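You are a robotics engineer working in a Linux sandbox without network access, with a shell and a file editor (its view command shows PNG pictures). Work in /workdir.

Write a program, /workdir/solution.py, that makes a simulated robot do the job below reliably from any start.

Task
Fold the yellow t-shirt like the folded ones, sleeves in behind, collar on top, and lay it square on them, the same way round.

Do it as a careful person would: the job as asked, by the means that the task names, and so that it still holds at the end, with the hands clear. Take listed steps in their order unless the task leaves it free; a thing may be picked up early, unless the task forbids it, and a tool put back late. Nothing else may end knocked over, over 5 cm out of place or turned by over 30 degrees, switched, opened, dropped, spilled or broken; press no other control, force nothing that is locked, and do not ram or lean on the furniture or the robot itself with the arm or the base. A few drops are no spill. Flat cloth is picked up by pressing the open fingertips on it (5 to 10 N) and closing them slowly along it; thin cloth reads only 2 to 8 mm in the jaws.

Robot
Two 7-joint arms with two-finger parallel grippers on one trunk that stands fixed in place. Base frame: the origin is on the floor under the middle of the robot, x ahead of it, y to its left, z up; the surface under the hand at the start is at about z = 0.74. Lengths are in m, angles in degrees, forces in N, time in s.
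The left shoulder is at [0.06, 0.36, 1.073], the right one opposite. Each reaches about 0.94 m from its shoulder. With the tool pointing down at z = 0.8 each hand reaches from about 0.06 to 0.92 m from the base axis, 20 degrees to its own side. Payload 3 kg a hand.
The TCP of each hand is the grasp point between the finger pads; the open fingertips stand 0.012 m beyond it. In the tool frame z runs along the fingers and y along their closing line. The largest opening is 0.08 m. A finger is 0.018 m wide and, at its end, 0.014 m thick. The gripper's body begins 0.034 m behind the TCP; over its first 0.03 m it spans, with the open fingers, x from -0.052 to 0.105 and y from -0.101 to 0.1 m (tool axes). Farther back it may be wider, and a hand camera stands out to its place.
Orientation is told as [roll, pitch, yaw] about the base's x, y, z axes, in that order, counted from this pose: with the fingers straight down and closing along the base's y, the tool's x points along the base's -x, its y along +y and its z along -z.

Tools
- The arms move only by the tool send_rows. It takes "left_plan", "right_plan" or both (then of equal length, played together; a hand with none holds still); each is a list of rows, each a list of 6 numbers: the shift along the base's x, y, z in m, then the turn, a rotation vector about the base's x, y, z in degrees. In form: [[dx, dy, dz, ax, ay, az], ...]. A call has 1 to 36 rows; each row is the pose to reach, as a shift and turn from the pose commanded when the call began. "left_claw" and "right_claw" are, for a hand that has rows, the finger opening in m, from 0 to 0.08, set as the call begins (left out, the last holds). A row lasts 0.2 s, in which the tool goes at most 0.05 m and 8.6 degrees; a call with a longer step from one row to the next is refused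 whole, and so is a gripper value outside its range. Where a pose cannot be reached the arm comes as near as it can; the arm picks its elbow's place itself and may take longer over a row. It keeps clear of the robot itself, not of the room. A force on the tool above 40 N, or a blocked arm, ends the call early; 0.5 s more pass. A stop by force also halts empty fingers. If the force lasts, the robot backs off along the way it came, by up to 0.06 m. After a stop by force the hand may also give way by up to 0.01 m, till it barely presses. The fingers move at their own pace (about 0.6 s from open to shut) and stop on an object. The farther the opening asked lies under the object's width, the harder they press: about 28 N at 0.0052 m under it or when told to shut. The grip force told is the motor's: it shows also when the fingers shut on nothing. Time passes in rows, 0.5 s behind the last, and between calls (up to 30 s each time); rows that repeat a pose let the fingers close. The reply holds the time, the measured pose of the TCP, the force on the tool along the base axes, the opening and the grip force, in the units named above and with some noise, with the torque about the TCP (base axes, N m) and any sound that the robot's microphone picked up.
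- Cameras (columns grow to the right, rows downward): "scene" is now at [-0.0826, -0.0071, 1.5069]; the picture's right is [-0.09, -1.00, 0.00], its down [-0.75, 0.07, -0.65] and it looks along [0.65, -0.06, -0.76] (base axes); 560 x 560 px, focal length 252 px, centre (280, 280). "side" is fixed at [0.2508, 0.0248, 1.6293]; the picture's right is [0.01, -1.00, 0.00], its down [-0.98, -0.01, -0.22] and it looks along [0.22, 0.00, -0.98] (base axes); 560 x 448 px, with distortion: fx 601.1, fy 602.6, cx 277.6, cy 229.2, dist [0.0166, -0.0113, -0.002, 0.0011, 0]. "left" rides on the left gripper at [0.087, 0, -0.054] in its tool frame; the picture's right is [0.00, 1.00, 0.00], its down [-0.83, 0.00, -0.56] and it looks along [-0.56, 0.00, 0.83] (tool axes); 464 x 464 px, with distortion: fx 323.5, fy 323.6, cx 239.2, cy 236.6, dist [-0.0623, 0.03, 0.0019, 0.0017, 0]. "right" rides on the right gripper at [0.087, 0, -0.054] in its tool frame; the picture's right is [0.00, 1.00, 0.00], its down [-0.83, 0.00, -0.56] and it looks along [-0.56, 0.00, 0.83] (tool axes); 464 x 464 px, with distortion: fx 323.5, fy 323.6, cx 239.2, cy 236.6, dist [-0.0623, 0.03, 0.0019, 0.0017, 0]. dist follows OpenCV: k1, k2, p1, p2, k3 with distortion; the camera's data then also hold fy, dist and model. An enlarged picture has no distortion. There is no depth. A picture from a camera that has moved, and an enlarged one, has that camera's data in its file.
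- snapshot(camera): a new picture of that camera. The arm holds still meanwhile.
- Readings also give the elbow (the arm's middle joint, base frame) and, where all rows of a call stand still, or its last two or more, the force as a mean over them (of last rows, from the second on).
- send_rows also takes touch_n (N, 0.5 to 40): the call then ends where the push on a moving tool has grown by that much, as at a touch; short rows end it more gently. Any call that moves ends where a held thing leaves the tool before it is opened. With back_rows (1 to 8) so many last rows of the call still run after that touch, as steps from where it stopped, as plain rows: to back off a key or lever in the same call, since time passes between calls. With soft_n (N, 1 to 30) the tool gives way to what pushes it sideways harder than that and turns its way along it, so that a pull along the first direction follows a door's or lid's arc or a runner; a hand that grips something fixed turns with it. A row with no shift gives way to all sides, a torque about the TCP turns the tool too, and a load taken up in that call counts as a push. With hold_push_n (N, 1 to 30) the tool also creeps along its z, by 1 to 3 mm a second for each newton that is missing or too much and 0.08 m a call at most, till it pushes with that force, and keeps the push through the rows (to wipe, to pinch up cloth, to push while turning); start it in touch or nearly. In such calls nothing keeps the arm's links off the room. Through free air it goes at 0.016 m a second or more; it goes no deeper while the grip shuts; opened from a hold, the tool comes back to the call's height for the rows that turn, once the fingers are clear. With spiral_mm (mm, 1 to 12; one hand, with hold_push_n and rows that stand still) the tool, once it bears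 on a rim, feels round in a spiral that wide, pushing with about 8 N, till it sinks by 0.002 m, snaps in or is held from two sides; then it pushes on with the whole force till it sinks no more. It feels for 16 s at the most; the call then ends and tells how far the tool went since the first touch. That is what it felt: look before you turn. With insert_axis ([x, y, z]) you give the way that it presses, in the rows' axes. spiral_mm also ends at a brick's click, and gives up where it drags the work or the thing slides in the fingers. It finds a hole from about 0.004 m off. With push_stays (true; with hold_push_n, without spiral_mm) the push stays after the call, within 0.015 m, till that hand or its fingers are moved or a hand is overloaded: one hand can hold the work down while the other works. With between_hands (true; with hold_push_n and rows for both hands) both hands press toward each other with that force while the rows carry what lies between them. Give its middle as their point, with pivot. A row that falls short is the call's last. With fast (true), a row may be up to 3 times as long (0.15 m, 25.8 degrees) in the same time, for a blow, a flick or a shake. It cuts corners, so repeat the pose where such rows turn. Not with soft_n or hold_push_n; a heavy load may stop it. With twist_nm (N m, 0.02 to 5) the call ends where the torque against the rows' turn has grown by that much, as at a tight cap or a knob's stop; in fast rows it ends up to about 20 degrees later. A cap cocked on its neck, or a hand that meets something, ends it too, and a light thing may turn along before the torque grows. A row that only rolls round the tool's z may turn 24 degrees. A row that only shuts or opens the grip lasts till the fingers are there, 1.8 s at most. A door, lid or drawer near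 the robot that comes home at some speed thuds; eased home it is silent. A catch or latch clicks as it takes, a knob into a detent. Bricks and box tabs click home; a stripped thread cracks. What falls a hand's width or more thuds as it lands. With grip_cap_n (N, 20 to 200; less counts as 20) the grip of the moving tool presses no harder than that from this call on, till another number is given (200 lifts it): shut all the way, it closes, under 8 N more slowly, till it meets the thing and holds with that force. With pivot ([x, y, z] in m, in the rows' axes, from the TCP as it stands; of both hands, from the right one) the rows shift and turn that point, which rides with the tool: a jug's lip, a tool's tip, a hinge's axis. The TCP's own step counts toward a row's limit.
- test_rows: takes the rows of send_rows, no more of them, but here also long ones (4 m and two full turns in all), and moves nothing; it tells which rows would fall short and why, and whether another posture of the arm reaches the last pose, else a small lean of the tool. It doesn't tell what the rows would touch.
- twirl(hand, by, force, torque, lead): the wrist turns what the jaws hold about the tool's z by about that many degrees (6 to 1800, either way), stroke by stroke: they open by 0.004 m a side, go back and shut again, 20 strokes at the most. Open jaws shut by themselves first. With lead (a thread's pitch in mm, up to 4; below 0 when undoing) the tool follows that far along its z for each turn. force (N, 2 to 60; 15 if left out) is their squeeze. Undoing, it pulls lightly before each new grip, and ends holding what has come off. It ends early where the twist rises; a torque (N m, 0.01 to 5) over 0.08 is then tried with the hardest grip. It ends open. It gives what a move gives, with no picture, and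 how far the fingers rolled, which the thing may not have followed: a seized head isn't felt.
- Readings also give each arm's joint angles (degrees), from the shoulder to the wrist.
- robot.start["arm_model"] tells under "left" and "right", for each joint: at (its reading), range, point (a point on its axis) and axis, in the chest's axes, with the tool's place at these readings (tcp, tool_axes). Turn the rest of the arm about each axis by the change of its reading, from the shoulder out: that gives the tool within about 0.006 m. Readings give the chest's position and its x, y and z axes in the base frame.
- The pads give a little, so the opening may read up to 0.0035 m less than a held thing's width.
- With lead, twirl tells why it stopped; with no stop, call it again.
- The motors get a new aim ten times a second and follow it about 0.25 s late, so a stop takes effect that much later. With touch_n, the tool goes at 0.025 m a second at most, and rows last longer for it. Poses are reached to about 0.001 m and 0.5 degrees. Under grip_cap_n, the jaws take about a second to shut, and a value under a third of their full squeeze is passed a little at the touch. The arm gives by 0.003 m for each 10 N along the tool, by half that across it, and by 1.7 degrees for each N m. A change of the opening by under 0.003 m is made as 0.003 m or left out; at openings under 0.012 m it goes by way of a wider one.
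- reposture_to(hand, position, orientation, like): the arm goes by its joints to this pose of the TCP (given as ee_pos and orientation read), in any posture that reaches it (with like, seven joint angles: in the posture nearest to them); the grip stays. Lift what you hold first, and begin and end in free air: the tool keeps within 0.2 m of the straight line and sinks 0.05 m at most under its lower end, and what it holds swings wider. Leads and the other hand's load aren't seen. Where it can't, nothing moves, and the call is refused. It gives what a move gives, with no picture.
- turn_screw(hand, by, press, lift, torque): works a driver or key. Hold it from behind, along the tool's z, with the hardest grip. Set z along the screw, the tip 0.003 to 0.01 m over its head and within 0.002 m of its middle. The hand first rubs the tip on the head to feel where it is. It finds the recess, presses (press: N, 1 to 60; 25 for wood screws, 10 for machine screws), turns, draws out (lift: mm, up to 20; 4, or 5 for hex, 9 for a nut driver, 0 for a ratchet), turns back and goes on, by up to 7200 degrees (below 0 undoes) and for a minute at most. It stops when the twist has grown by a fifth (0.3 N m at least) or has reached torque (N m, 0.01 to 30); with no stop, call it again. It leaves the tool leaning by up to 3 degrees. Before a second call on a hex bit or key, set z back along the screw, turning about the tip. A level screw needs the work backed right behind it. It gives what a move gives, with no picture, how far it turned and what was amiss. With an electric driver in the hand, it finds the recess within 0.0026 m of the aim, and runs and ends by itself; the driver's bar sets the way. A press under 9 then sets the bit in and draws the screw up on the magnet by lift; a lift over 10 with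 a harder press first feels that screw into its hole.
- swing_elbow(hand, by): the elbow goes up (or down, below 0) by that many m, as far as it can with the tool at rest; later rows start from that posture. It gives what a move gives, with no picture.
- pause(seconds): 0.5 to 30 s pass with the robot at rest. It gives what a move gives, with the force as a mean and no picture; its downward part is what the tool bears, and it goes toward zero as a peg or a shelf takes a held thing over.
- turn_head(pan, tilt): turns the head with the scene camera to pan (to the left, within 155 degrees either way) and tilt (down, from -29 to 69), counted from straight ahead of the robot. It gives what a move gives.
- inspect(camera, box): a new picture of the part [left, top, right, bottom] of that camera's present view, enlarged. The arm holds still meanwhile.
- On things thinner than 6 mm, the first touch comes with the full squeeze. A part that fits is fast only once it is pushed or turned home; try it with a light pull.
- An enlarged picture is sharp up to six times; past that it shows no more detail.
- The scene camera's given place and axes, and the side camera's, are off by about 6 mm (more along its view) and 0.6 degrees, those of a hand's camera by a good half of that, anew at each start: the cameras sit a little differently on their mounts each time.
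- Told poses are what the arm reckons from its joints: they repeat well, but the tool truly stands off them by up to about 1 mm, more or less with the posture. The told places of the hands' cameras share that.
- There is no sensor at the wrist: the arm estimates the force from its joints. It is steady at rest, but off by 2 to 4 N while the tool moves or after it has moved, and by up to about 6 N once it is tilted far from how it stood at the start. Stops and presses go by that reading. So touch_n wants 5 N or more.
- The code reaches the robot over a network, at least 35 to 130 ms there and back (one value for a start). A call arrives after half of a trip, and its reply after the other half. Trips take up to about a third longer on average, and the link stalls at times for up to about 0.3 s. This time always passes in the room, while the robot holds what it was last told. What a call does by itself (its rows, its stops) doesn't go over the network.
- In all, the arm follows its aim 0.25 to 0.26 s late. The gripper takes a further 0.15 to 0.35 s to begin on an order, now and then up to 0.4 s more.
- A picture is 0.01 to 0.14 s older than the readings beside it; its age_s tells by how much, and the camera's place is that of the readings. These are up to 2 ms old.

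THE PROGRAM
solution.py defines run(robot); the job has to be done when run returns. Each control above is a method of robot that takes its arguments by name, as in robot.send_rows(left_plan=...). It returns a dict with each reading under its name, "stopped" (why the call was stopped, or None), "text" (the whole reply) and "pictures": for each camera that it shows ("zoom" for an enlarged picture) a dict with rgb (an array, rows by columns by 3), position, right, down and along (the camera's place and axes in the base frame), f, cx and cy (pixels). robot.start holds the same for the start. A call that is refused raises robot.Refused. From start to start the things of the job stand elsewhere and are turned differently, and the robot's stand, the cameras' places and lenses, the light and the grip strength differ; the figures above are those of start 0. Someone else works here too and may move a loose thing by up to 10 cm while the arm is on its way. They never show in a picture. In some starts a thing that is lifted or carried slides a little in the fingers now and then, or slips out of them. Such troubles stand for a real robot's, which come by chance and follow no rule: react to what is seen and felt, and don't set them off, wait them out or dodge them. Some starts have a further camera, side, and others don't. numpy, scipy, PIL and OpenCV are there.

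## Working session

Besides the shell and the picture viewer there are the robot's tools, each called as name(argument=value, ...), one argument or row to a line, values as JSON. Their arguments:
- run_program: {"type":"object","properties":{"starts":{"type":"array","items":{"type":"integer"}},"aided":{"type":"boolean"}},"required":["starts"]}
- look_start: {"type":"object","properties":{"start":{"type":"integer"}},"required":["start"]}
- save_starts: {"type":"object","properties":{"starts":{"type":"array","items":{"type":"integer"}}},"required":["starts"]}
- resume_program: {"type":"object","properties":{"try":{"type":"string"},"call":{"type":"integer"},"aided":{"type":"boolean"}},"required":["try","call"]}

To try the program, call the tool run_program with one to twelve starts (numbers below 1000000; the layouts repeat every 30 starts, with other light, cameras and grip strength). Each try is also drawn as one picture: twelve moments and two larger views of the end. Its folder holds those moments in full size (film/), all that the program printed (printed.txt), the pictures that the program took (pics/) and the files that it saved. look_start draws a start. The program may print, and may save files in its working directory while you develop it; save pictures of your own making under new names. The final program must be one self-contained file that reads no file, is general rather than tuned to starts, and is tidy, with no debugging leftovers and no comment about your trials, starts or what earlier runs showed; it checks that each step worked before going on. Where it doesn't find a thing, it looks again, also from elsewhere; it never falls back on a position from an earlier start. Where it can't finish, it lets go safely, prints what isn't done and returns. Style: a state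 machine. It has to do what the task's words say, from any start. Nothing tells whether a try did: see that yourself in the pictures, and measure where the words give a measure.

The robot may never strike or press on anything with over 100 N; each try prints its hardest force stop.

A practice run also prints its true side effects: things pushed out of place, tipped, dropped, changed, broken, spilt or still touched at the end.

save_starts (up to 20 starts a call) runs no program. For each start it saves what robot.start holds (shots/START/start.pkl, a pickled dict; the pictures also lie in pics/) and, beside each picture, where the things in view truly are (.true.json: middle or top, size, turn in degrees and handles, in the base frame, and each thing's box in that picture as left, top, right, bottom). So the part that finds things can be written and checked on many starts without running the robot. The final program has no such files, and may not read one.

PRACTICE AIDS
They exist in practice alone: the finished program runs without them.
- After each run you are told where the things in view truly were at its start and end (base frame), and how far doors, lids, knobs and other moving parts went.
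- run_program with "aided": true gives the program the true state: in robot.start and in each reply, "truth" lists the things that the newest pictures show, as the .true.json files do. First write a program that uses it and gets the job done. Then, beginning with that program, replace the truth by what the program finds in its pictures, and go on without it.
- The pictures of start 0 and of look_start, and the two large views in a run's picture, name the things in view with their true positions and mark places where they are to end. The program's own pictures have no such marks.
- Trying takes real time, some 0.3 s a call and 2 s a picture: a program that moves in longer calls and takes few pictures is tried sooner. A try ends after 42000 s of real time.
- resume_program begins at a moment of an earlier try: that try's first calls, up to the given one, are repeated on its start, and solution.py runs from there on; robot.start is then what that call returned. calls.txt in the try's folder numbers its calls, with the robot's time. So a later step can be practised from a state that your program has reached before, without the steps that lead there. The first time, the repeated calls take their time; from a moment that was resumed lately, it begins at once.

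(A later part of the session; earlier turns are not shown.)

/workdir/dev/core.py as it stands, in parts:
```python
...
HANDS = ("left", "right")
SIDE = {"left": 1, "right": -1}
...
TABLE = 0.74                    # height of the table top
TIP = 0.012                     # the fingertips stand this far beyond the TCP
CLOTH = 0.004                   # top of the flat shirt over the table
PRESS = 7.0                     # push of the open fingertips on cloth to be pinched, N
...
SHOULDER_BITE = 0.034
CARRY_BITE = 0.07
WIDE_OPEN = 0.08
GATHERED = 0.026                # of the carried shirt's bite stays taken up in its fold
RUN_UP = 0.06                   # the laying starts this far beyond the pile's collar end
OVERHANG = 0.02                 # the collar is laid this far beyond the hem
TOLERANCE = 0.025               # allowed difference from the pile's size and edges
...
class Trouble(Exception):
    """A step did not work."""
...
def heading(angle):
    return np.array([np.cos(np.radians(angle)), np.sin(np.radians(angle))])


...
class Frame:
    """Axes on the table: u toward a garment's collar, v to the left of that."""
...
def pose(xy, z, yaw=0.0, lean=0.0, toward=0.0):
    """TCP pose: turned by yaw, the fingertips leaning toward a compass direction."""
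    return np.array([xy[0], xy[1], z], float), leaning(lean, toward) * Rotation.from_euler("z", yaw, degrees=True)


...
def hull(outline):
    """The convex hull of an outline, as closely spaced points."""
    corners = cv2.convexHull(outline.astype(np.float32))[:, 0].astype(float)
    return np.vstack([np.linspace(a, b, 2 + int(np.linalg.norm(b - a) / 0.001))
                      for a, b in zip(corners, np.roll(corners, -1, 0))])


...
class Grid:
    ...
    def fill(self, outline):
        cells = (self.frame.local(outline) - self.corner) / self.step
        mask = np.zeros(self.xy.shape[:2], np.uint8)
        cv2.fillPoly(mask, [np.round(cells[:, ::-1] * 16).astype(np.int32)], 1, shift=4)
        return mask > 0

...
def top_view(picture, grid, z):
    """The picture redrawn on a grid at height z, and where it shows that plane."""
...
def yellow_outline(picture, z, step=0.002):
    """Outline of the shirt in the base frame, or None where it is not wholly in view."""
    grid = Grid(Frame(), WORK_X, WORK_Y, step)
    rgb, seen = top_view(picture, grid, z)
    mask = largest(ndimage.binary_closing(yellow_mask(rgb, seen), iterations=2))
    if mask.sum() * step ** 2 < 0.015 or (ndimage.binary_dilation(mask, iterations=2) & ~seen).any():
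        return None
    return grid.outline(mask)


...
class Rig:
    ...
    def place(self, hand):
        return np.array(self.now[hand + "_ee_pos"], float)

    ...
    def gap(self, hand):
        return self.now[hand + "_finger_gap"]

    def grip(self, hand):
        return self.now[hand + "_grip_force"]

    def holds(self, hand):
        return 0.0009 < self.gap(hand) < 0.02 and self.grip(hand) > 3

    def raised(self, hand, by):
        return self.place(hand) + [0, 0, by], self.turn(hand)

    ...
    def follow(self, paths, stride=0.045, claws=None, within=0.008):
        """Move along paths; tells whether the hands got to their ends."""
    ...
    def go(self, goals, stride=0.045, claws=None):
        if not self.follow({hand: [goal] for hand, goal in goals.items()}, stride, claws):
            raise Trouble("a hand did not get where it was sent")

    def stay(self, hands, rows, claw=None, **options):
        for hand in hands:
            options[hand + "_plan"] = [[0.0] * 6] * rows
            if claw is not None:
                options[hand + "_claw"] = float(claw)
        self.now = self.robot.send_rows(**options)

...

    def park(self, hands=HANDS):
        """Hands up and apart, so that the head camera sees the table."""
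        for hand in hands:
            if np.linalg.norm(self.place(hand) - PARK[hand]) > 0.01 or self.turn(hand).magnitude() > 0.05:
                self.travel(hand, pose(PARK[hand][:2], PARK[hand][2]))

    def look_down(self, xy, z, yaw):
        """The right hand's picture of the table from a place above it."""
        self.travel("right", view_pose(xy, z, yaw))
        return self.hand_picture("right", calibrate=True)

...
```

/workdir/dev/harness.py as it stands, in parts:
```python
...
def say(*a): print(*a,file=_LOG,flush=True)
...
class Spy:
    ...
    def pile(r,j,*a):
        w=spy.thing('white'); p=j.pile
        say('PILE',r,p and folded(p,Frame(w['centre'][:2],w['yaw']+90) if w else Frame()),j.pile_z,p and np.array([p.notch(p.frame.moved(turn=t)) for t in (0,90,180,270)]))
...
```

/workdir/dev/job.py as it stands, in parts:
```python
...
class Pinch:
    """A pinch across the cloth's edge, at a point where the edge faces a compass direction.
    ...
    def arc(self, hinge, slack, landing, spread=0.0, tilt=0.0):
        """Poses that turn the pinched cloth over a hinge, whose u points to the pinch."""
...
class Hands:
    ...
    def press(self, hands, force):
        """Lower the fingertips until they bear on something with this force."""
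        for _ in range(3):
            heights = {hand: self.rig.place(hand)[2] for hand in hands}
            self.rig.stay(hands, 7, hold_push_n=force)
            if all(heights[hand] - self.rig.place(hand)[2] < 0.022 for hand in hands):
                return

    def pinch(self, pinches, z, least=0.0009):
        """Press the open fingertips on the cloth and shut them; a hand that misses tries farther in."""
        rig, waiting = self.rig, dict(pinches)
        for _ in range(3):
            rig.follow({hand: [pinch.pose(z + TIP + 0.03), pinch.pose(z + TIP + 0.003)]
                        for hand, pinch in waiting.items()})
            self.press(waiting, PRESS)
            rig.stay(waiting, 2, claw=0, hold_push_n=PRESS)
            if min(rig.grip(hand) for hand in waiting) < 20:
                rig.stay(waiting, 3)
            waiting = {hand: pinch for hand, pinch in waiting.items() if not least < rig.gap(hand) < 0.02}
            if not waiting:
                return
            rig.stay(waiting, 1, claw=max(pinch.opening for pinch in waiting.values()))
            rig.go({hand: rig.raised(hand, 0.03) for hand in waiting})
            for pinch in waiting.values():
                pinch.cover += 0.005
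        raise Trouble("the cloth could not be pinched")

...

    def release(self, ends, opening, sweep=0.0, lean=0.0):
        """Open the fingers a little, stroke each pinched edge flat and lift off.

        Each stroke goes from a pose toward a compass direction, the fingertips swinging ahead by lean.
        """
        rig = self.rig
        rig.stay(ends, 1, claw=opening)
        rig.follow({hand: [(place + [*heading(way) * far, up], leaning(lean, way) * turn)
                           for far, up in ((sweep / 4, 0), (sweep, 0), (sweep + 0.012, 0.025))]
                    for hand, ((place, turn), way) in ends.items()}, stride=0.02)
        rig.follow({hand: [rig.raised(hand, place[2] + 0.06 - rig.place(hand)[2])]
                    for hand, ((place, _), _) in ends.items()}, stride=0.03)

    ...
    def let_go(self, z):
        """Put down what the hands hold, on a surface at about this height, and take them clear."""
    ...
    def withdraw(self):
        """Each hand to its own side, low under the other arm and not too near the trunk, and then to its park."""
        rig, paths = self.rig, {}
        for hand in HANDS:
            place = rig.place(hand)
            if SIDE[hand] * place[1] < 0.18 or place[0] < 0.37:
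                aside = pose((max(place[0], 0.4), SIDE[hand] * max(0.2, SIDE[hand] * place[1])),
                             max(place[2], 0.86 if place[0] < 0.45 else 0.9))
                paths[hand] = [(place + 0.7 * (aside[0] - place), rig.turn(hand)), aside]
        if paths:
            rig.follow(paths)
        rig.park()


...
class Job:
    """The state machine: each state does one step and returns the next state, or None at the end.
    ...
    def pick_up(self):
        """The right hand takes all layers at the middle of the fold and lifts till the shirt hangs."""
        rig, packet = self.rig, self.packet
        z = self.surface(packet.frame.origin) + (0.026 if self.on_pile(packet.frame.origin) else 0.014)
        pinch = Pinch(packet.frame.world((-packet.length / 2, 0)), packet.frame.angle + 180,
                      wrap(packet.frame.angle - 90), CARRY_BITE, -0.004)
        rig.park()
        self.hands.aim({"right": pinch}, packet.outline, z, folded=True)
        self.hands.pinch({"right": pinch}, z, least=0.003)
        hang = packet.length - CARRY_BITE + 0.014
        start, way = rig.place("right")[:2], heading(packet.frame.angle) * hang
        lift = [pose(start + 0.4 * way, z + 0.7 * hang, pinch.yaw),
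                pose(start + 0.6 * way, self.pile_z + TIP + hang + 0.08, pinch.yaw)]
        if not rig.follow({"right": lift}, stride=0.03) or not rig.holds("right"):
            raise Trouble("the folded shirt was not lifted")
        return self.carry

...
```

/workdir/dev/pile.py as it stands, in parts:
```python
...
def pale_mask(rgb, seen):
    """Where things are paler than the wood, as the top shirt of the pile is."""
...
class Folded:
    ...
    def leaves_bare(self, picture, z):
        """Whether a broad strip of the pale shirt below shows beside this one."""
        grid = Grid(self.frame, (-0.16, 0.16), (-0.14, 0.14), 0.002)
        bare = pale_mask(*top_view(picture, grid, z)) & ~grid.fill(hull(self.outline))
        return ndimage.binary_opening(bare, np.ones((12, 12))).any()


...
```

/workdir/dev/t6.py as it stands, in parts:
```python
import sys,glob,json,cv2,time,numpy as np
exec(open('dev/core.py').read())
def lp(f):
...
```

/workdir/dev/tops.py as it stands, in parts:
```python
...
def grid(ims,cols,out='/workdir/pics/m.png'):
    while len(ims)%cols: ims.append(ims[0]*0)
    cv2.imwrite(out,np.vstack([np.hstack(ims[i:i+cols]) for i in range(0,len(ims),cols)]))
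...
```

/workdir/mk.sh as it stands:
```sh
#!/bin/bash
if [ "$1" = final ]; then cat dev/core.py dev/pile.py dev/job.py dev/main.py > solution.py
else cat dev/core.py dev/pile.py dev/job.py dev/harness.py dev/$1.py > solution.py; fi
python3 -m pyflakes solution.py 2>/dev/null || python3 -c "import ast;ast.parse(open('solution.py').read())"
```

View /workdir/pics/m.png

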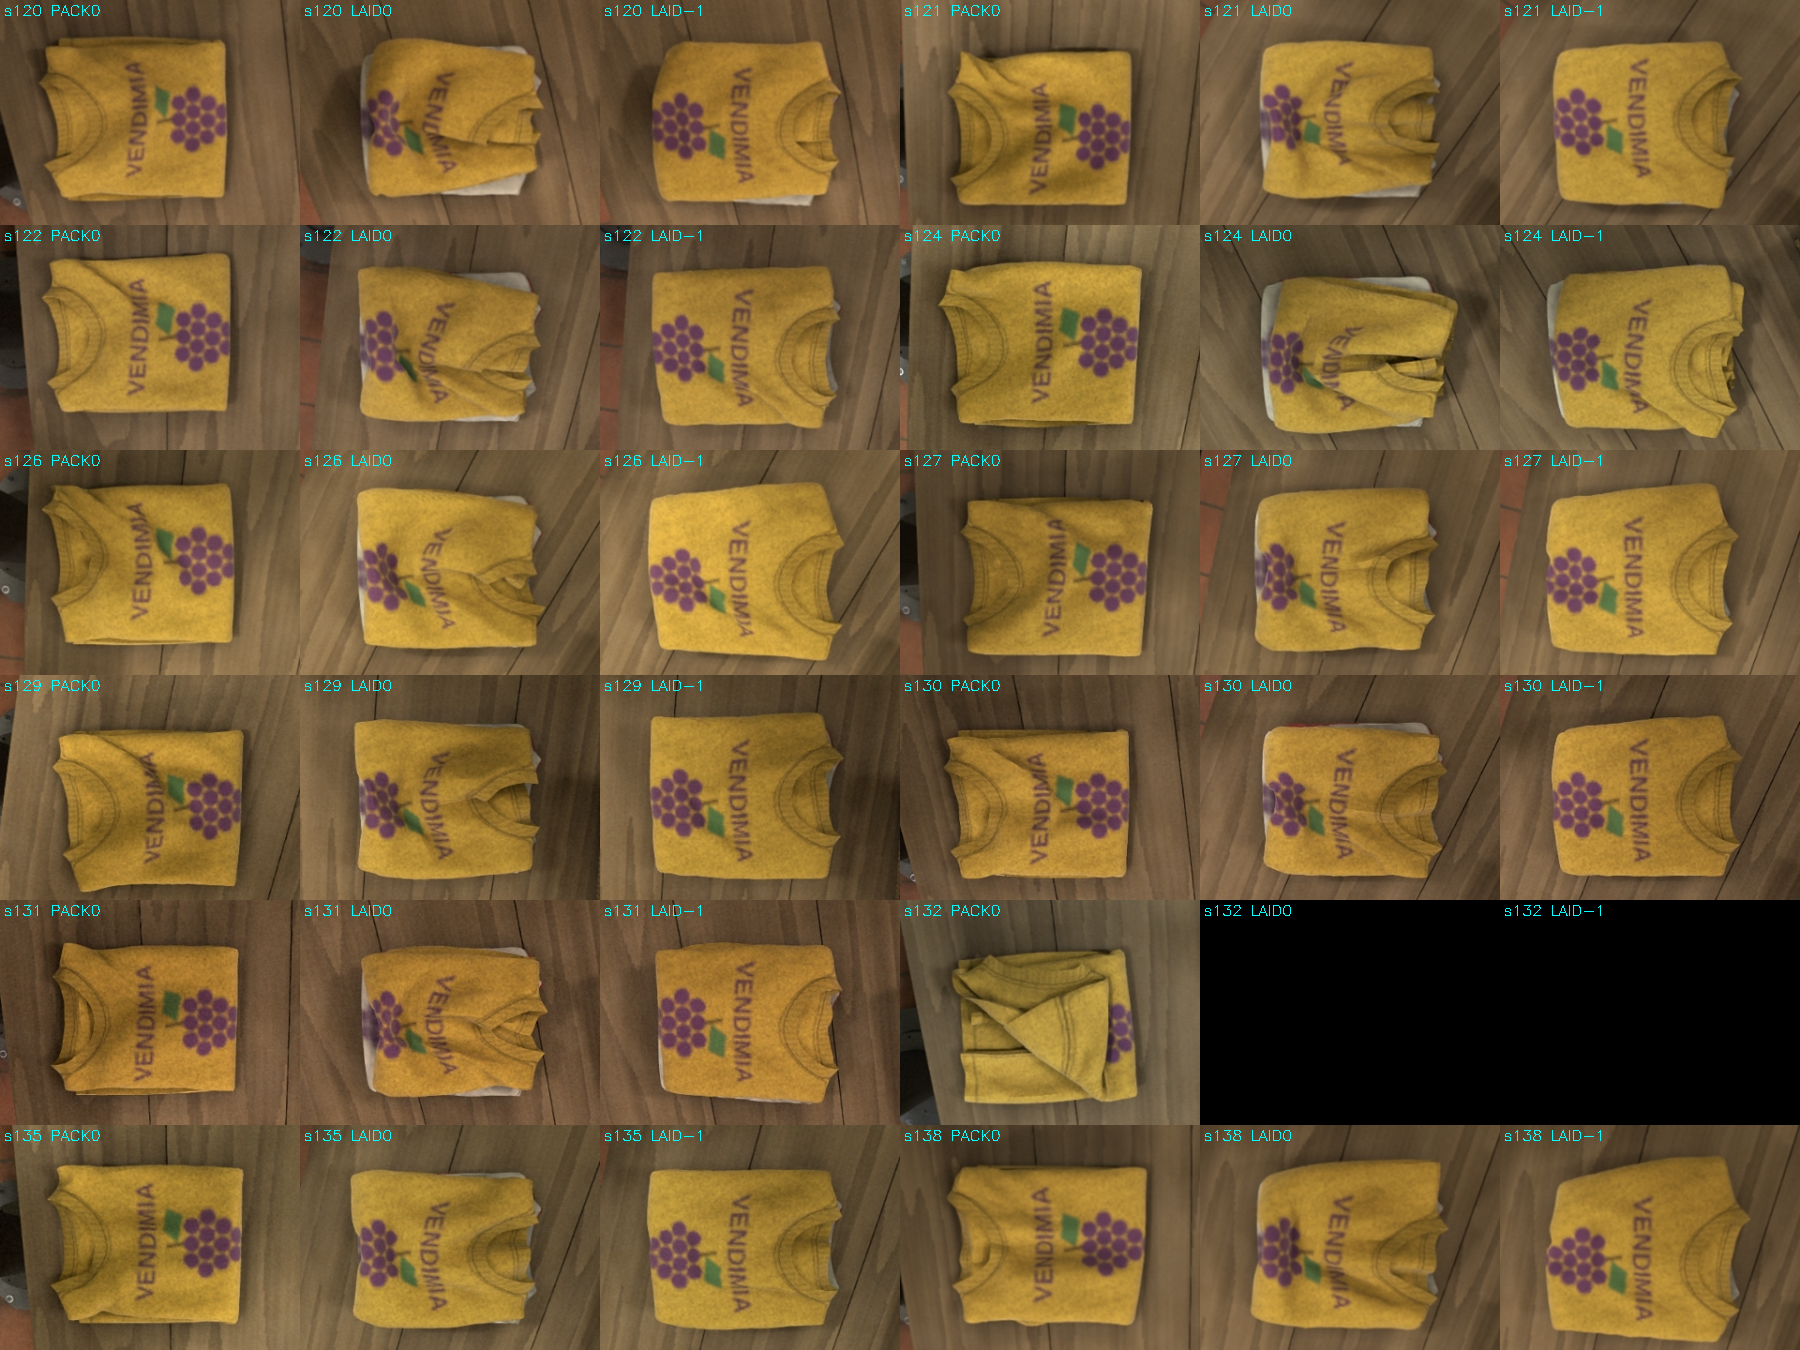

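```bash
cd /workdir; sed -n '/STATE fold_side/,/STATE find_packet/p' runs/023_start132/log.txt | sed -n '22,200p' | sed 's/ w=[0-9]*//;s/E=[^ ]* *//g' | cut -c1-330; echo; sed -n '/^#54/,/^#60/p' runs/023_start126/log.txt | cut -c1-400; grep -c REFUSED runs/02[23]*/log.txt | grep -v ':0'
```

```text
#26 inspect {'camera': 'scene', 'box': [183, 169, 385, 371]}
FIT [] 0.732
FIT [1] 0.978
BEYOND -0.004
STATE fold_side
REACH -0.196
#27 send t=40.2 left_c=0.031 right_=0.031 | l [0.331,-0.025,0.821] [0,0,-9] Fz=-0.9 gap=31.2 g=0 | r [0.636,-0.15,0.821] [0,0,52] Fz=1.2 gap=30.8 g=0 
#28 snapshot {'camera': 'left'}
closeup [-0.004 -0.006] 0.996
#29 snapshot {'camera': 'right'}
closeup [ 0.001 -0.014] 0.997
#30 send t=41.5 | l [0.328,-0.031,0.759] [0,0,-9] Fz=-0.3 gap=31.2 g=0 | r [0.639,-0.165,0.759] [0,0,51] Fz=2.0 gap=30.8 g=0 
#31 send t=43.5 hold_p=7.0 | l [0.328,-0.031,0.755] [0,0,-9] Fz=8.6 gap=31.5 g=1 | r [0.64,-0.165,0.754] [0,0,51] Fz=7.2 gap=30.8 g=0 
#32 send t=44.9 hold_p=7.0 left_c=0.0 right_=0.0 | l [0.328,-0.03,0.754] [0,0,-9] Fz=6.4 gap=4.2 g=20 | r [0.64,-0.164,0.755] [0,0,51] Fz=6.9 gap=3.8 g=20 
#33 send t=46.0 | l [0.328,-0.03,0.754] [0,0,-9] Fz=6.5 gap=4.2 g=20 | r [0.64,-0.164,0.755] [0,0,51] Fz=6.7 gap=3.8 g=20 
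PINCH [4.2, 3.8]
#34 send t=51.1 | l [0.342,0.052,0.764] [0,0,-12] Fz=0.8 gap=4.2 g=20 | r [0.668,0.077,0.769] [0,0,-72] Fz=3.1 gap=3.4 g=20 
#35 send t=56.7 left_c=0.02 right_=0.02 | l [0.342,0.052,0.764] [0,0,-12] Fz=0.4 gap=20.1 g=0 | r [0.668,0.077,0.768] [0,0,-72] Fz=1.7 gap=20.5 g=0 
#36 send t=58.8 | l [0.355,0.112,0.79] [0,0,-12] Fz=-1.5 gap=20.1 g=0 | r [0.721,0.095,0.785] [0,0,-72] Fz=-1.0 gap=20.5 g=0 
SHORT {'left': [-0.0, -0.0, 0.001], 'right': [0.006, 0.003, 0.011]}
#37 send t=60.0 | l [0.354,0.112,0.827] [0,0,-12] Fz=-1.0 gap=20.1 g=0 | r [0.721,0.095,0.831] [0,0,-72] Fz=1.0 gap=20.5 g=0 
#38 send t=63.6 | l [0.4,0.2,0.859] [0,0,0] Fz=-1.2 gap=20.1 g=0 | r [0.721,-0.2,0.899] [0,0,0] Fz=2.0 gap=20.5 g=0 
#39 repo t=65.2 | l [0.53,0.3,1.031] [0,0,0] Fz=-1.1 gap=20.1 g=0 
#40 repo t=67.2 | r [0.53,-0.3,1.03] [0,0,0] Fz=2.3 gap=20.5 g=0 
STATE check_side
#41 snapshot {'camera': 'scene'}
#42 inspect {'camera': 'scene', 'box': [173, 176, 357, 360]}
FIT [1] 0.603
FIT [1, -1] 0.938
BEYOND -0.01
STATE fold_half
#43 repo t=70.7 | r [0.541,0.03,1.096] [0,23,-96] Fz=2.6 gap=20.5 g=0 
#44 snapshot {'camera': 'right'}
#45 repo t=74.0 | r [0.53,-0.3,1.03] [0,0,0] Fz=2.3 gap=20.5 g=0 
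REACH -0.057
#46 send t=77.2 left_c=0.034 right_=0.034 | l [0.749,0.138,0.825] [0,0,-97] Fz=-0.8 gap=34.2 g=0 | r [0.731,-0.019,0.827] [0,0,83] Fz=0.3 gap=33.4 g=0 
#47 snapshot {'camera': 'left'}
closeup [ 0.008 -0.001] 0.992
#48 snapshot {'camera': 'right'}
closeup [ 0.004 -0.012] 0.991
#49 send t=78.4 | l [0.757,0.137,0.762] [0,0,-96] Fz=-1.9 gap=34.2 g=0 | r [0.736,-0.031,0.762] [0,0,83] Fz=1.5 gap=33.4 g=0 
#50 send t=80.4 hold_p=7.0 | l [0.758,0.137,0.756] [0,0,-96] Fz=7.5 gap=34.6 g=1 | r [0.735,-0.031,0.757] [0,0,83] Fz=6.3 gap=33.4 g=0 
#51 send t=86.2 hold_p=7.0 left_c=0.0 right_=0.0 | l [0.758,0.136,0.756] [0,0,-96] Fz=6.8 gap=3.8 g=20 | r [0.735,-0.03,0.756] [0,0,83] Fz=7.5 gap=6.5 g=3 
#52 send t=87.3 | l [0.758,0.136,0.756] [0,0,-96] Fz=6.9 gap=3.8 g=20 | r [0.735,-0.03,0.756] [0,0,83] Fz=7.4 gap=6.5 g=2 
PINCH [3.8, 6.5]
#53 send t=89.1 | l [0.683,0.147,0.862] [1,-6,-97] Fz=-1.3 gap=3.8 g=20 | r [0.663,-0.023,0.863] [-1,-6,83] Fz=1.7 gap=0.0 g=14 !! stopped in row 5 (right hand): the held thing left the tool; the commanded pose is now the measured one
SHORT {'left': [-0.311, 0.036, -0.08], 'right': [-0.31, 0.038, -0.081]}
#54 send t=92.2 | l [0.372,0.183,0.782] [15,-11,-100] Fz=-0.8 gap=3.8 g=20 | r [0.354,0.015,0.781] [-15,-12,86] Fz=0.5 gap=0.0 g=14 
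#55 send t=93.3 left_c=0.024 right_=0.024 | l [0.372,0.183,0.782] [15,-12,-100] Fz=0.2 gap=23.6 g=0 | r [0.354,0.015,0.781] [-15,-12,86] Fz=0.9 gap=23.9 g=0 
#56 send t=95.7 | l [0.306,0.192,0.807] [-5,-12,-96] Fz=-2.6 gap=23.6 g=0 | r [0.287,0.022,0.807] [5,-12,82] Fz=-0.9 gap=23.9 g=0 
#57 send t=96.6 | l [0.306,0.191,0.842] [-5,-12,-96] Fz=-1.6 gap=23.6 g=0 | r [0.287,0.022,0.843] [5,-12,82] Fz=-0.7 gap=23.9 g=0 
#58 send t=100.7 | l [0.4,0.2,0.86] [0,0,0] Fz=-1.7 gap=23.6 g=0 | r [0.4,-0.199,0.86] [0,0,0] Fz=0.7 gap=23.9 g=0 
#59 repo t=102.6 | l [0.53,0.3,1.031] [0,0,0] Fz=-1.8 gap=23.6 g=0 
#60 repo t=106.6 | r [0.53,-0.3,1.03] [0,0,0] Fz=1.5 gap=23.9 g=0 
STATE check_half
#61 snapshot {'camera': 'scene'}
#62 inspect {'camera': 'scene', 'box': [186, 215, 329, 358]}
FIT [1, -1] 0.212
HALF 0.027 0.51
STATE find_packet

#54 send t=88.1 w=955 | l [0.374,0.172,0.856] [-5,-6,-42] Fz=-0.8 gap=23.6 g=0 E=[0.19,0.24,1.35] | r [0.381,-0.195,0.858] [5,-4,44] Fz=-0.7 gap=24.0 g=0 E=[0.09,-0.29,1.39] 
SHORT {'left': [0.026, 0.028, 0.004], 'right': [0.019, -0.005, 0.002]}
#55 REFUSED reposture_to it found no way there; nothing moved
#56 send t=89.0 w=956 | l [0.376,0.174,0.857] [-5,-6,-41] Fz=1.4 gap=23.6 g=0 E=[0.19,0.24,1.35] 
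SHORT {'left': [0.154, 0.126, 0.173]}
#57 repo t=91.5 w=959 | r [0.53,-0.3,1.031] [0,0,0] Fz=-1.8 gap=24.0 g=0 E=[0.09,-0.35,1.4] 
STATE check_half
#58 repo t=95.4 w=964 | l [0.53,0.3,1.03] [0,0,0] Fz=-0.5 gap=23.6 g=0 E=[0.09,0.35,1.4] 
#59 snapshot {'camera': 'scene'}
#60 inspect {'camera': 'scene', 'box': [198, 201, 317, 320]}
runs/023_start126/log.txt:1
```

View /workdir/runs/023_start132/film.png

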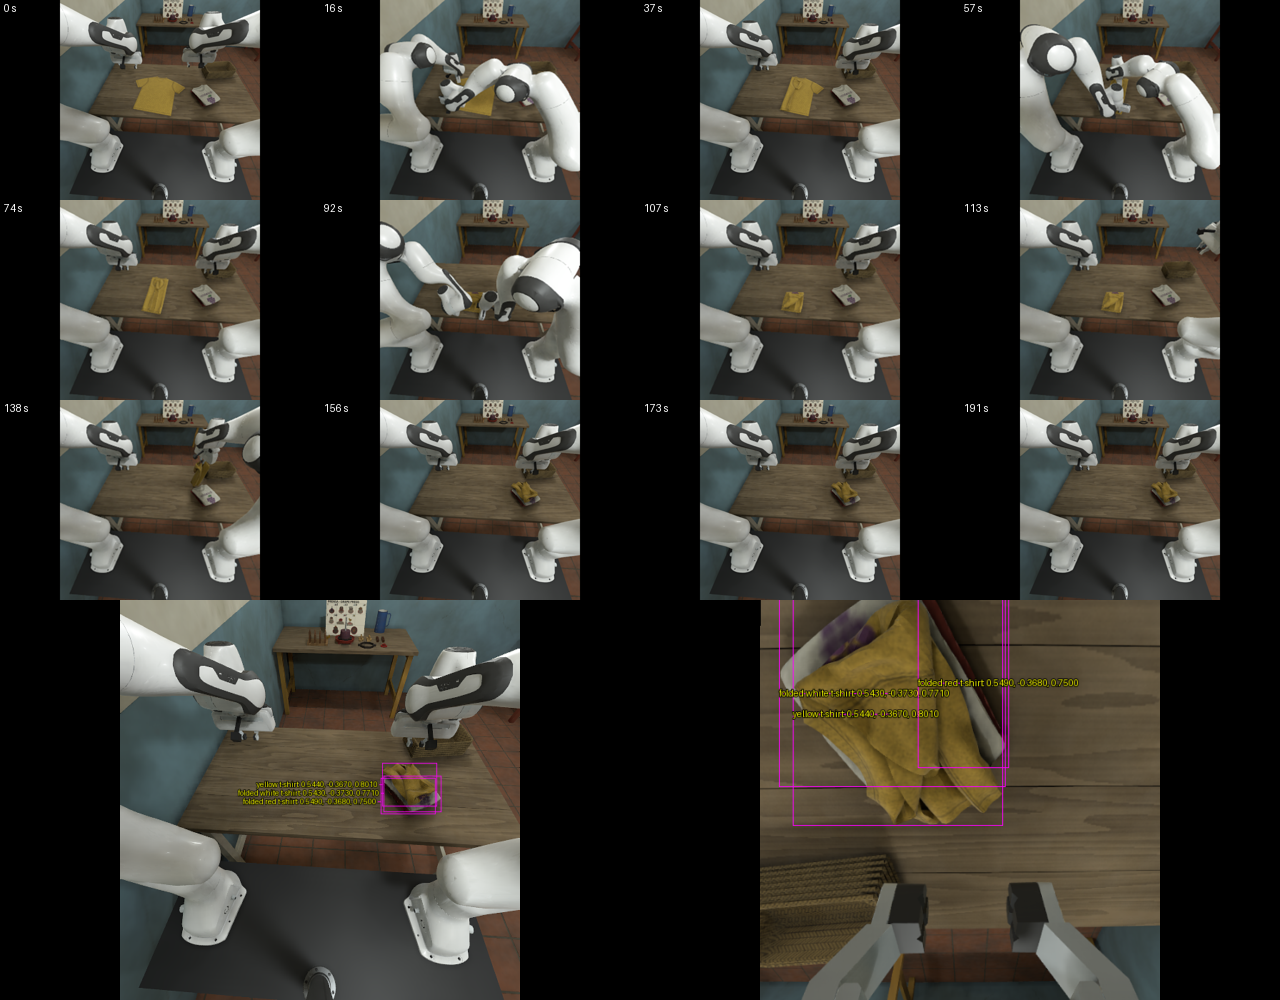

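```bash
cd /workdir; python3 - <<'E'
import glob,re
for f in sorted(glob.glob('runs/01[3-9]*/log.txt')+glob.glob('runs/02*/log.txt')):
    L=open(f).read().split('\n'); ref=0; out=[]
    for i,l in enumerate(L):
        if l.startswith('PINCH'):
            k=i-1
            while 'hold_p' not in L[k] and k>i-4: k-=1
            t=lambda s:float(re.search(r' t=(\S+)',s)[1])
            g=lambda s:[(float(a),int(b)) for a,b in re.findall(r'gap=(\S+) g=(\d+)',s)]
            now=g(L[i-1])
            ref=max([ref]+[b for a,b in now])
            nxt=next((x for x in L[i+1:] if x.startswith('#')),'')
            for j,(a,b) in enumerate(now):
                if b<0.85*ref or (a>5 and len(now)==2):
                    try: out.append(f"{'S' if len(now)==2 else 'C'}{g(L[k])[j]}>{b}>{g(nxt)[j]} {t(L[k])-t(L[k-1]):.1f}s")
                    except Exception as e: pass
    if out: print(f[5:-8],ref,*out[:2])
E
```

```text
013_start0 28 S(4.8, 8)>8>(4.8, 8) 5.7s C(6.7, 18)>18>(6.0, 16) 2.4s
013_start1 36 C(8.3, 20)>20>(7.8, 19) 2.0s
013_start10 29 S(3.6, 6)>6>(3.6, 6) 5.8s
013_start11 44 C(6.7, 18)>18>(6.3, 17) 5.7s
013_start12 39 C(7.3, 14)>14>(7.2, 13) 3.7s
013_start17 35 S(3.4, 9)>9>(3.4, 9) 5.7s C(6.5, 14)>14>(6.3, 13) 5.7s
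013_start2 36 C(8.3, 17)>17>(7.9, 16) 5.8s
013_start4 24 S(4.0, 7)>7>(4.0, 7) 5.9s C(7.5, 4)>4>(6.7, 3) 5.8s
013_start9 34 S(3.4, 9)>9>(3.4, 8) 5.8s
019_start33 35 S(4.2, 11)>11>(4.2, 11) 5.7s S(5.3, 4)>4>(2.7, 35) 6.0s
019_start35 40 C(6.7, 28)>28>(6.7, 27) 3.5s
019_start38 23 C(7.3, 12)>12>(6.9, 10) 5.8s
019_start43 28 S(4.3, 6)>6>(4.3, 6) 5.8s C(7.9, 17)>17>(7.6, 16) 2.1s
019_start46 40 S(3.1, 14)>14>(3.1, 14) 5.7s S(7.0, 4)>4>(2.7, 39) 5.8s
019_start47 25 C(7.4, 11)>11>(7.0, 11) 5.7s C(4.7, 20)>20>(4.5, 21) 2.7s
019_start51 45 S(3.7, 10)>10>(3.5, 8) 5.8s C(3.8, 13)>13>(3.8, 13) 5.9s
019_start56 37 S(3.6, 6)>6>(3.6, 6) 5.9s
019_start57 41 S(3.2, 12)>12>(3.2, 13) 5.8s C(6.6, 17)>17>(6.6, 16) 5.8s
019_start59 24 S(3.8, 6)>6>(3.5, 6) 5.9s C(5.7, 5)>5>(5.4, 4) 5.8s
022_start63 38 S(4.2, 22)>22>(4.2, 23) 1.8s C(6.6, 14)>14>(4.9, 37) 5.8s
022_start65 42 C(6.7, 29)>29>(6.5, 29) 3.0s
022_start68 40 S(3.6, 10)>10>(3.4, 9) 5.8s
022_start74 40 S(4.3, 10)>10>(4.3, 10) 5.8s C(6.5, 10)>11>(6.5, 10) 5.7s
022_start76 24 S(3.9, 7)>6>(3.9, 6) 5.9s
022_start77 45 C(7.4, 14)>14>(7.4, 14) 3.1s
022_start81 32 C(5.9, 4)>3>(4.1, 32) 5.8s C(8.3, 18)>18>(7.9, 18) 3.2s
022_start87 27 S(4.2, 7)>7>(4.2, 8) 5.8s
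022_start89 42 S(3.6, 14)>14>(3.6, 14) 5.8s C(7.7, 24)>24>(7.4, 22) 4.2s
023_start120 31 C(8.1, 10)>10>(7.8, 9) 5.8s
023_start121 45 S(4.2, 14)>14>(4.0, 12) 5.7s C(7.5, 16)>16>(7.3, 15) 5.7s
023_start122 34 C(8.3, 20)>20>(8.0, 19) 3.6s
023_start124 42 C(8.1, 9)>9>(8.1, 8) 5.8s
023_start126 28 C(6.6, 18)>18>(6.6, 18) 3.0s
023_start127 43 S(3.4, 9)>8>(3.4, 9) 5.8s C(8.1, 22)>22>(7.7, 20) 5.8s
023_start129 31 S(3.8, 6)>6>(3.5, 6) 5.7s C(7.8, 18)>17>(7.8, 17) 2.9s
023_start130 21 C(8.7, 14)>14>(8.5, 14) 3.1s
023_start131 31 C(7.9, 14)>15>(7.7, 14) 5.8s
023_start132 20 S(6.5, 3)>2>(0.0, 14) 5.8s C(8.0, 12)>12>(7.6, 11) 3.1s
023_start135 24 S(4.6, 6)>6>(3.8, 4) 5.8s C(8.0, 16)>16>(8.0, 16) 3.1s
023_start138 35 S(3.7, 12)>11>(3.7, 11) 5.8s C(7.3, 13)>14>(6.7, 12) 5.8s
```

```bash
cd /workdir; cat dev/rv.sh; sed -n 49,54p runs/023_start132/calls.txt; python3 - <<'E'
import glob,cv2,numpy as np
ims=[]
for d in ['019_start33','019_start46','022_start81','023_start132','023_start127','023_start130','023_start121','023_start135']:
    L=open(f'runs/{d}/log.txt').read().split('\n'); fs=sorted(glob.glob(f'runs/{d}/pics/*right.png'))[1:]
    i=[k for k,l in enumerate(L) if l.startswith('STATE fold_half')][0]
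    k=sum(1 for l in L[:i] if "snapshot {'camera': 'right'}" in l)
    a=cv2.imread(fs[k])[70:270,20:460]; b=cv2.resize(cv2.imread(fs[k+1])[0:330,12:452],(440,330))
    im=np.vstack([a,b]); g=min(2.0,max(1,200/np.percentile(im[...,2],97))); im=np.clip(im*g,0,255).astype('u1')
    cv2.putText(im,d,(3,15),0,0.5,(255,255,0),1); ims.append(im)
cv2.imwrite('pics/m.png',np.vstack([np.hstack(ims[:4]),np.hstack(ims[4:])]))
E
```

```text
#!/bin/bash
# rv.sh TEMPLATE "dict(...)"
python3 - "$1" "$2" <<'P'
import sys
open('/workdir/dev/_r.py','w').write(open(f'/workdir/dev/{sys.argv[1]}.py').read().replace('@V@',sys.argv[2]))
P
cd /workdir && ./mk.sh _r
49 78.4 s send_rows
50 80.4 s send_rows
51 86.2 s send_rows
52 87.3 s send_rows
53 89.1 s send_rows
54 92.2 s send_rows
```

View /workdir/pics/m.png

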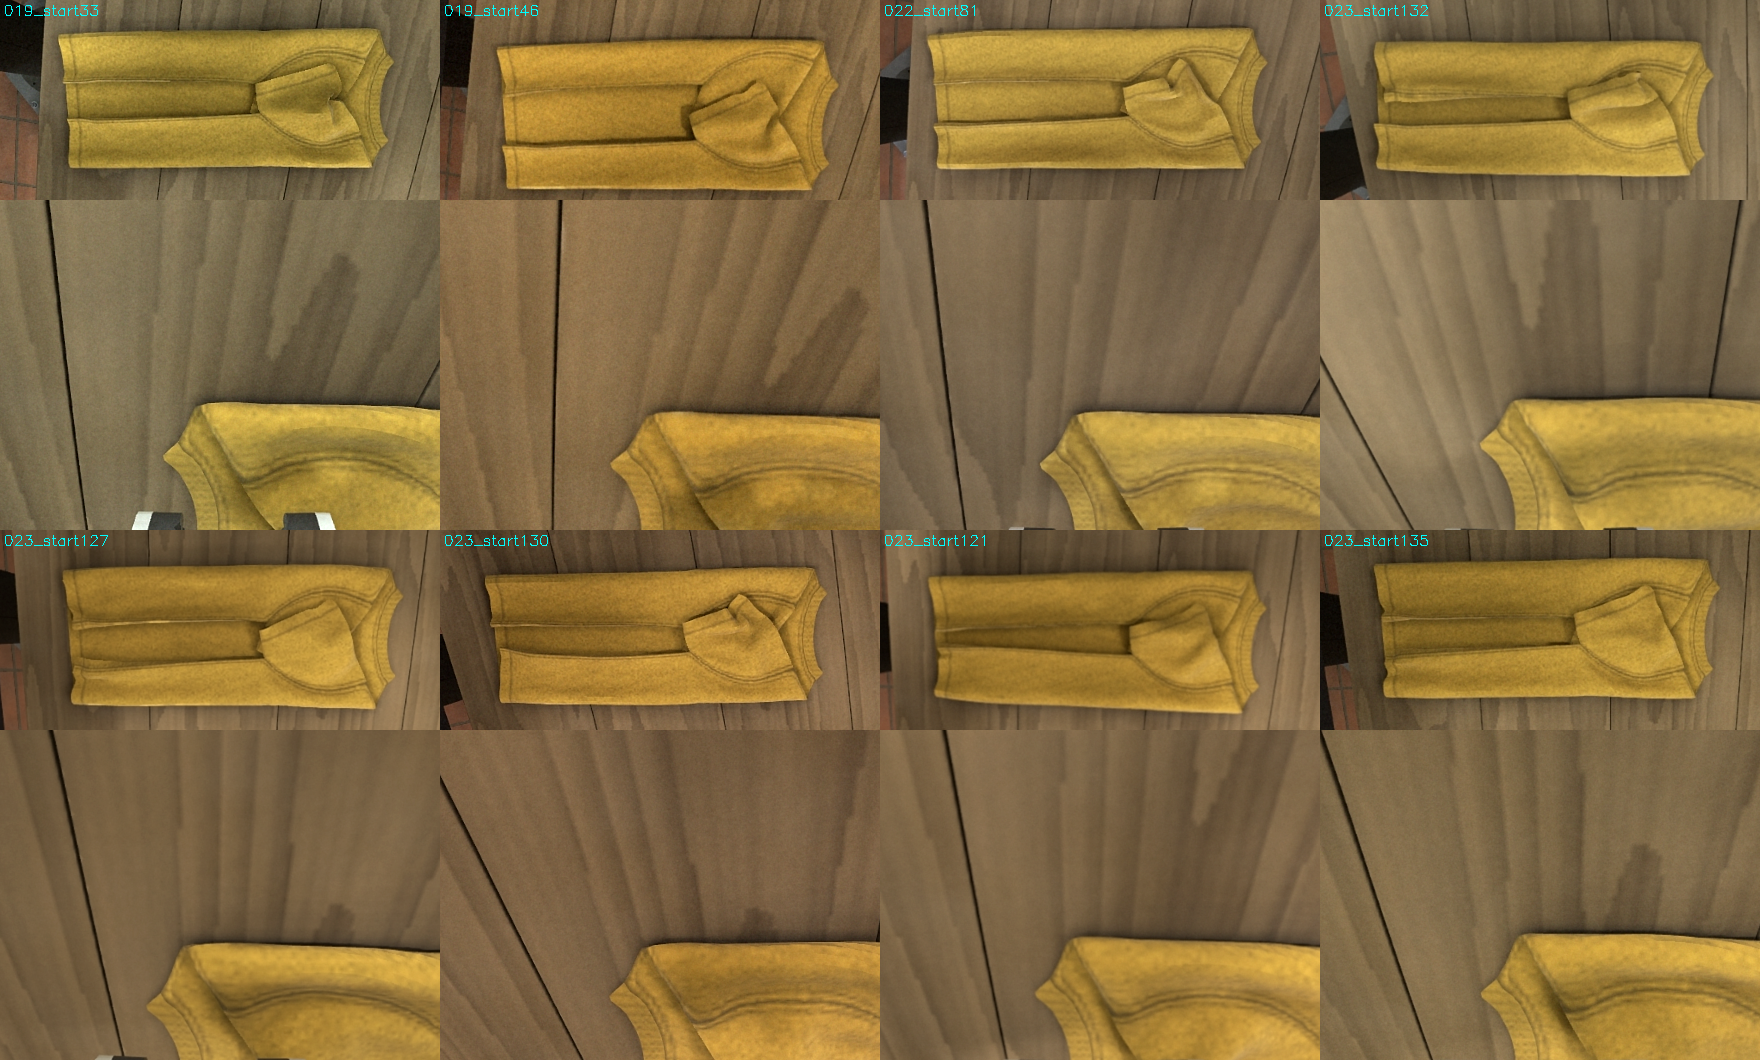

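```bash
cd /workdir; python3 - <<'E'
p='dev/job.py'; s=open(p).read()
def rep(a,b):
    global s
    assert s.count(a)==1,(s.count(a),a); s=s.replace(a,b)
a=s.index("    def pinch(self, pinches"); b=s.index("    def release(")
s=s[:a]+'''    def pinch(self, pinches, z, thickness=THIN):
        """Press the open fingertips on the cloth and shut them, till each hand holds as much as it should.

        A hand that gets too little tries farther in; one that stalls on a wad tries a smaller bite.
        """
        rig, waiting = self.rig, dict(pinches)
        for tries_left in (2, 1, 0):
            rig.follow({hand: [pinch.pose(z + TIP + 0.03), pinch.pose(z + TIP + 0.003)]
                        for hand, pinch in waiting.items()})
            self.press(waiting, PRESS)
            rig.stay(waiting, 2, claw=0, hold_push_n=PRESS)
            waiting = {hand: pinch for hand, pinch in waiting.items()
                       if not thickness[0] < rig.gap(hand) < thickness[1]}
            if not waiting or not tries_left:
                break
            for hand, pinch in waiting.items():
                if rig.gap(hand) < thickness[1]:
                    pinch.cover += 0.005
                else:
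                    pinch.opening -= 0.004
                rig.follow({hand: [rig.raised(hand, 0.003)]})
                rig.stay([hand], 1, claw=pinch.opening)
            rig.go({hand: rig.raised(hand, 0.03) for hand in waiting})
        if not all(rig.holds(hand) for hand in pinches):
            raise Trouble("the cloth could not be pinched")

    def turn_over(self, pinches, hinge, arcs, opening=0.02, sweep=0.05, lean=0.0):
        """Carry the pinches along their arcs, let go and stroke the cloth's ends flat.

        If the cloth slips out of a hand on the way up it is laid back, else the other hand takes it over.
        """
        rig = self.rig
        first = {hand: rig.raised(hand, 0.004) for hand in arcs}
        if not rig.follow(arcs, within=0.025):
            hand = max(arcs, key=rig.holds)
            passed = int(np.argmin([np.linalg.norm(place - rig.place(hand)) for place, _ in arcs[hand]]))
            if passed < len(arcs[hand]) / 2:
                rig.follow({hand: arc[:passed][::-1] + [first[hand]] for hand, arc in arcs.items()}, within=0.025)
                self.release({hand: (first[hand], pinch.outward) for hand, pinch in pinches.items()}, 0.02, 0.035)
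                raise Trouble("the cloth was not carried over")
            if not rig.follow({hand: arc[passed:] for hand, arc in arcs.items()}, within=0.025):
                raise Trouble("the cloth was not carried over")
        self.release({hand: (arcs[hand][-1], 2 * hinge.angle + 180 - pinch.outward)
                      for hand, pinch in pinches.items()}, opening, sweep, lean)
        self.withdraw()

'''+s[b:]
rep("z, least=0.003)","z, THICK)")
rep("if SIDE[hand] * place[1] < 0.18 or","if SIDE[hand] * place[1] < 0.22 or")
rep("SIDE[hand] * max(0.2, SIDE[hand] * place[1])","SIDE[hand] * max(0.25, SIDE[hand] * place[1])")
open(p,'w').write(s)
p='dev/core.py'; s=open(p).read()
rep("return 0.0009 < self.gap(hand) < 0.02 and self.grip(hand) > 3","return THIN[0] < self.gap(hand) < THICK[1]")
rep('''    def grip(self, hand):
        return self.now[hand + "_grip_force"]

''','')
rep('''WIDE_OPEN = 0.08
''','''WIDE_OPEN = 0.08
THIN = (0.0009, 0.005)          # what the jaws read on a sound pinch of an edge, and of the folded shirt
THICK = (0.003, 0.016)
''')
rep('''    def park(self, hands=HANDS):
        """Hands up and apart, so that the head camera sees the table."""
        for hand in hands:''','''    def park(self):
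        """Hands up and apart, so that the head camera sees the table; one that is hindered tries again."""
        for hand in 2 * HANDS:''')
open(p,'w').write(s)
p='dev/pile.py'; s=open(p).read()
rep('''        bare = pale_mask(*top_view(picture, grid, z)) & ~grid.fill(hull(self.outline))
''','''        rgb, seen = top_view(picture, grid, z)
        covered = grid.fill(hull(self.outline))
        bare = pale_mask(rgb, seen) & ~covered & (rgb[..., 1] > 0.6 * np.median(rgb[covered, 1]))
''')
open(p,'w').write(s)
E
grep -n "park(" dev/job.py | head -20
cat > dev/r3.py <<'E'
def experiment(spy):
    V=@V@; say(V)
    j=Job(spy); rig=j.rig; rig.upright={'left':[11.8,-2.5,5.0,135.9,0.1,46.6,16.7],'right':[11.3,0.9,4.5,126.0,-0.1,53.1,15.8]}
    out=-6.5; P={h:Pinch(rig.place(h)[:2]+0.014*heading(out),out,out-SIDE[h]*90,SHOULDER_BITE,-0.003) for h in HANDS}
    z=TABLE+2*CLOTH
    if V.get('reshut'): rig.stay(['right'],3,claw=0)
    if V.get('lift'):
        for _ in range(3): rig.follow({'right':[rig.raised('right',0.002)]})
    if V.get('again'):
        p=P['right']; p.opening+=V['again'][0]; p.cover+=V['again'][1]; p.at=p.at+V['again'][2]*heading(out+90)
        rig.follow({'right':[rig.raised('right',0.003)]}); rig.stay(['right'],1,claw=p.opening); rig.go({'right':rig.raised('right',0.03)})
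        j.hands.pinch({'right':p},z)
    hinge=Frame((0.5595,0.0745),out)
    try: j.hands.turn_over(P,hinge,{h:p.arc(hinge,0.014,0.028,spread=12,tilt=15) for h,p in P.items()},0.024,0.055,lean=20)
    except Trouble as e: say('TROUBLE',e); j.hands.let_go(TABLE)
    rig.look_down((0.5,0.085),TABLE+0.44,out-90); say('END')
E
dev/rv.sh r3 "dict(again=(-0.004,0,0))"
```

```text
203:        rig.park()
286:        rig.park()
294:            rig.park()
408:        self.rig.park()
453:        self.rig.park()
463:        rig.park()
```

resume_program(
  try="023_start132",
  call=52,
)

```text
start 132: the program ran to its end; ended at 123 s after 15 calls; force stops 0; side effects: none; picture: runs/024_start132/film.png
truly, at the start (base frame, m): yellow t-shirt middle [0.566, 0.069, 0.742], its own corners (two of the hem, then the upper outer ends) [[0.313, -0.062, 0.742], [0.361, 0.268, 0.742], [0.717, 0.302, 0.743], [0.643, -0.197, 0.743]], the middle of its top edge [0.767, 0.039, 0.742], 100% lying open; folded white t-shirt middle [0.543, -0.373, 0.771], turned -61.0 degrees; folded red t-shirt middle [0.549, -0.368, 0.75], turned -64.0 degrees
truly, at the end (base frame, m): yellow t-shirt middle [0.469, 0.085, 0.754], its own corners (two of the hem, then the upper outer ends) [[0.35, 0.083, 0.759], [0.372, 0.126, 0.758], [0.433, 0.034, 0.763], [0.477, 0.121, 0.757]], the middle of its top edge [0.375, 0.084, 0.758], 26% lying open
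```

```bash
cd /workdir; sed 's/ w=[0-9]*//;s/E=[^ ]* *//g' runs/024_start132/log.txt | cut -c1-200 | head -12; dev/rv.sh r3 "dict(reshut=1,lift=1)"
```

```text
{'again': (-0.004, 0, 0)}
#1 send t=88.7 | r [0.735,-0.03,0.757] [0,0,83] Fz=3.2 gap=2.7 g=20 
#2 send t=89.9 right_=0.03 | r [0.735,-0.031,0.757] [0,0,83] Fz=4.1 gap=29.6 g=0 
#3 send t=90.8 | r [0.736,-0.031,0.786] [0,0,83] Fz=-0.4 gap=29.6 g=0 
#4 send t=91.9 | r [0.737,-0.03,0.763] [0,0,83] Fz=-0.1 gap=29.6 g=0 
#5 send t=93.8 hold_p=7.0 | r [0.738,-0.03,0.756] [0,0,83] Fz=5.7 gap=30.0 g=0 
#6 send t=99.6 hold_p=7.0 right_=0.0 | r [0.738,-0.03,0.756] [0,0,84] Fz=6.1 gap=3.0 g=7 
PINCH [3.0]
#7 send t=103.7 | l [0.41,0.176,0.777] [15,-11,-100] Fz=-0.4 gap=3.8 g=19 | r [0.39,0.008,0.778] [-15,-11,86] Fz=3.3 gap=2.7 g=7 
#8 send t=105.0 left_c=0.024 right_=0.024 | l [0.41,0.176,0.777] [15,-11,-100] Fz=-0.4 gap=23.6 g=0 | r [0.39,0.008,0.778] [-15,-11,86] Fz=3.1 gap=23.9 g=0 
#9 send t=107.3 | l [0.345,0.184,0.807] [-5,-12,-95] Fz=-1.4 gap=23.6 g=0 | r [0.326,0.016,0.807] [5,-12,82] Fz=1.8 gap=23.9 g=0 
#10 send t=109.0 | l [0.346,0.184,0.842] [-5,-12,-95] Fz=-2.2 gap=23.6 g=0 | r [0.325,0.016,0.842] [5,-12,82] Fz=0.1 gap=23.9 g=0 
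```

resume_program(
  try="023_start132",
  call=52,
)

```text
start 132: the program ran to its end; ended at 114 s after 13 calls; force stops 0; side effects: none; picture: runs/025_start132/film.png
truly, at the start (base frame, m): yellow t-shirt middle [0.566, 0.069, 0.742], its own corners (two of the hem, then the upper outer ends) [[0.313, -0.062, 0.742], [0.361, 0.268, 0.742], [0.717, 0.302, 0.743], [0.643, -0.197, 0.743]], the middle of its top edge [0.767, 0.039, 0.742], 100% lying open; folded white t-shirt middle [0.543, -0.373, 0.771], turned -61.0 degrees; folded red t-shirt middle [0.549, -0.368, 0.75], turned -64.0 degrees
truly, at the end (base frame, m): yellow t-shirt middle [0.465, 0.087, 0.755], its own corners (two of the hem, then the upper outer ends) [[0.342, 0.089, 0.759], [0.366, 0.129, 0.759], [0.43, 0.038, 0.773], [0.505, 0.081, 0.745]], the middle of its top edge [0.372, 0.078, 0.759], 27% lying open
```

```bash
cd /workdir; sed 's/ w=[0-9]*//;s/E=[^ ]* *//g' runs/025_start132/log.txt | cut -c1-260 | head -14; python3 - <<'E'
import glob,cv2,numpy as np
ims=[cv2.imread(sorted(glob.glob(f'runs/{r}_start132/pics/*right.png'))[-1])[0:320] for r in ('024','025')]
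cv2.imwrite('pics/m.png',np.hstack(ims))
E
```

```text
{'reshut': 1, 'lift': 1}
#1 send t=88.5 right_=0.0 | r [0.735,-0.03,0.756] [0,0,83] Fz=7.4 gap=6.5 g=3 
#2 send t=89.2 | r [0.735,-0.03,0.757] [0,0,83] Fz=4.9 gap=6.5 g=3 
#3 send t=90.5 | r [0.735,-0.031,0.758] [0,0,83] Fz=2.5 gap=2.7 g=20 
#4 send t=91.3 | r [0.735,-0.031,0.759] [0,0,84] Fz=1.5 gap=2.7 g=20 
#5 send t=94.7 | l [0.41,0.177,0.777] [15,-11,-100] Fz=-0.3 gap=3.8 g=20 | r [0.396,0.009,0.782] [-15,-12,86] Fz=1.4 gap=2.7 g=19 
#6 send t=95.8 left_c=0.024 right_=0.024 | l [0.41,0.177,0.777] [15,-11,-99] Fz=-0.7 gap=23.6 g=0 | r [0.396,0.008,0.782] [-15,-12,86] Fz=0.6 gap=23.6 g=0 
#7 send t=98.0 | l [0.344,0.184,0.807] [-5,-12,-96] Fz=-1.2 gap=23.6 g=0 | r [0.328,0.016,0.807] [5,-12,82] Fz=1.0 gap=23.6 g=0 
#8 send t=99.0 | l [0.344,0.183,0.842] [-5,-12,-96] Fz=-1.4 gap=23.6 g=0 | r [0.328,0.016,0.841] [5,-12,82] Fz=0.7 gap=23.6 g=0 
#9 send t=103.5 | l [0.4,0.25,0.86] [0,0,0] Fz=-1.0 gap=23.6 g=0 | r [0.4,-0.25,0.86] [0,0,0] Fz=1.3 gap=23.6 g=0 
#10 repo t=106.2 | l [0.53,0.3,1.03] [0,0,0] Fz=-1.0 gap=23.6 g=0 
#11 repo t=110.7 | r [0.53,-0.3,1.031] [0,0,0] Fz=0.1 gap=23.6 g=0 
#12 repo t=113.5 | r [0.493,0.026,1.096] [0,23,-97] Fz=0.6 gap=23.6 g=0 
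#13 snapshot {'camera': 'right'}
```

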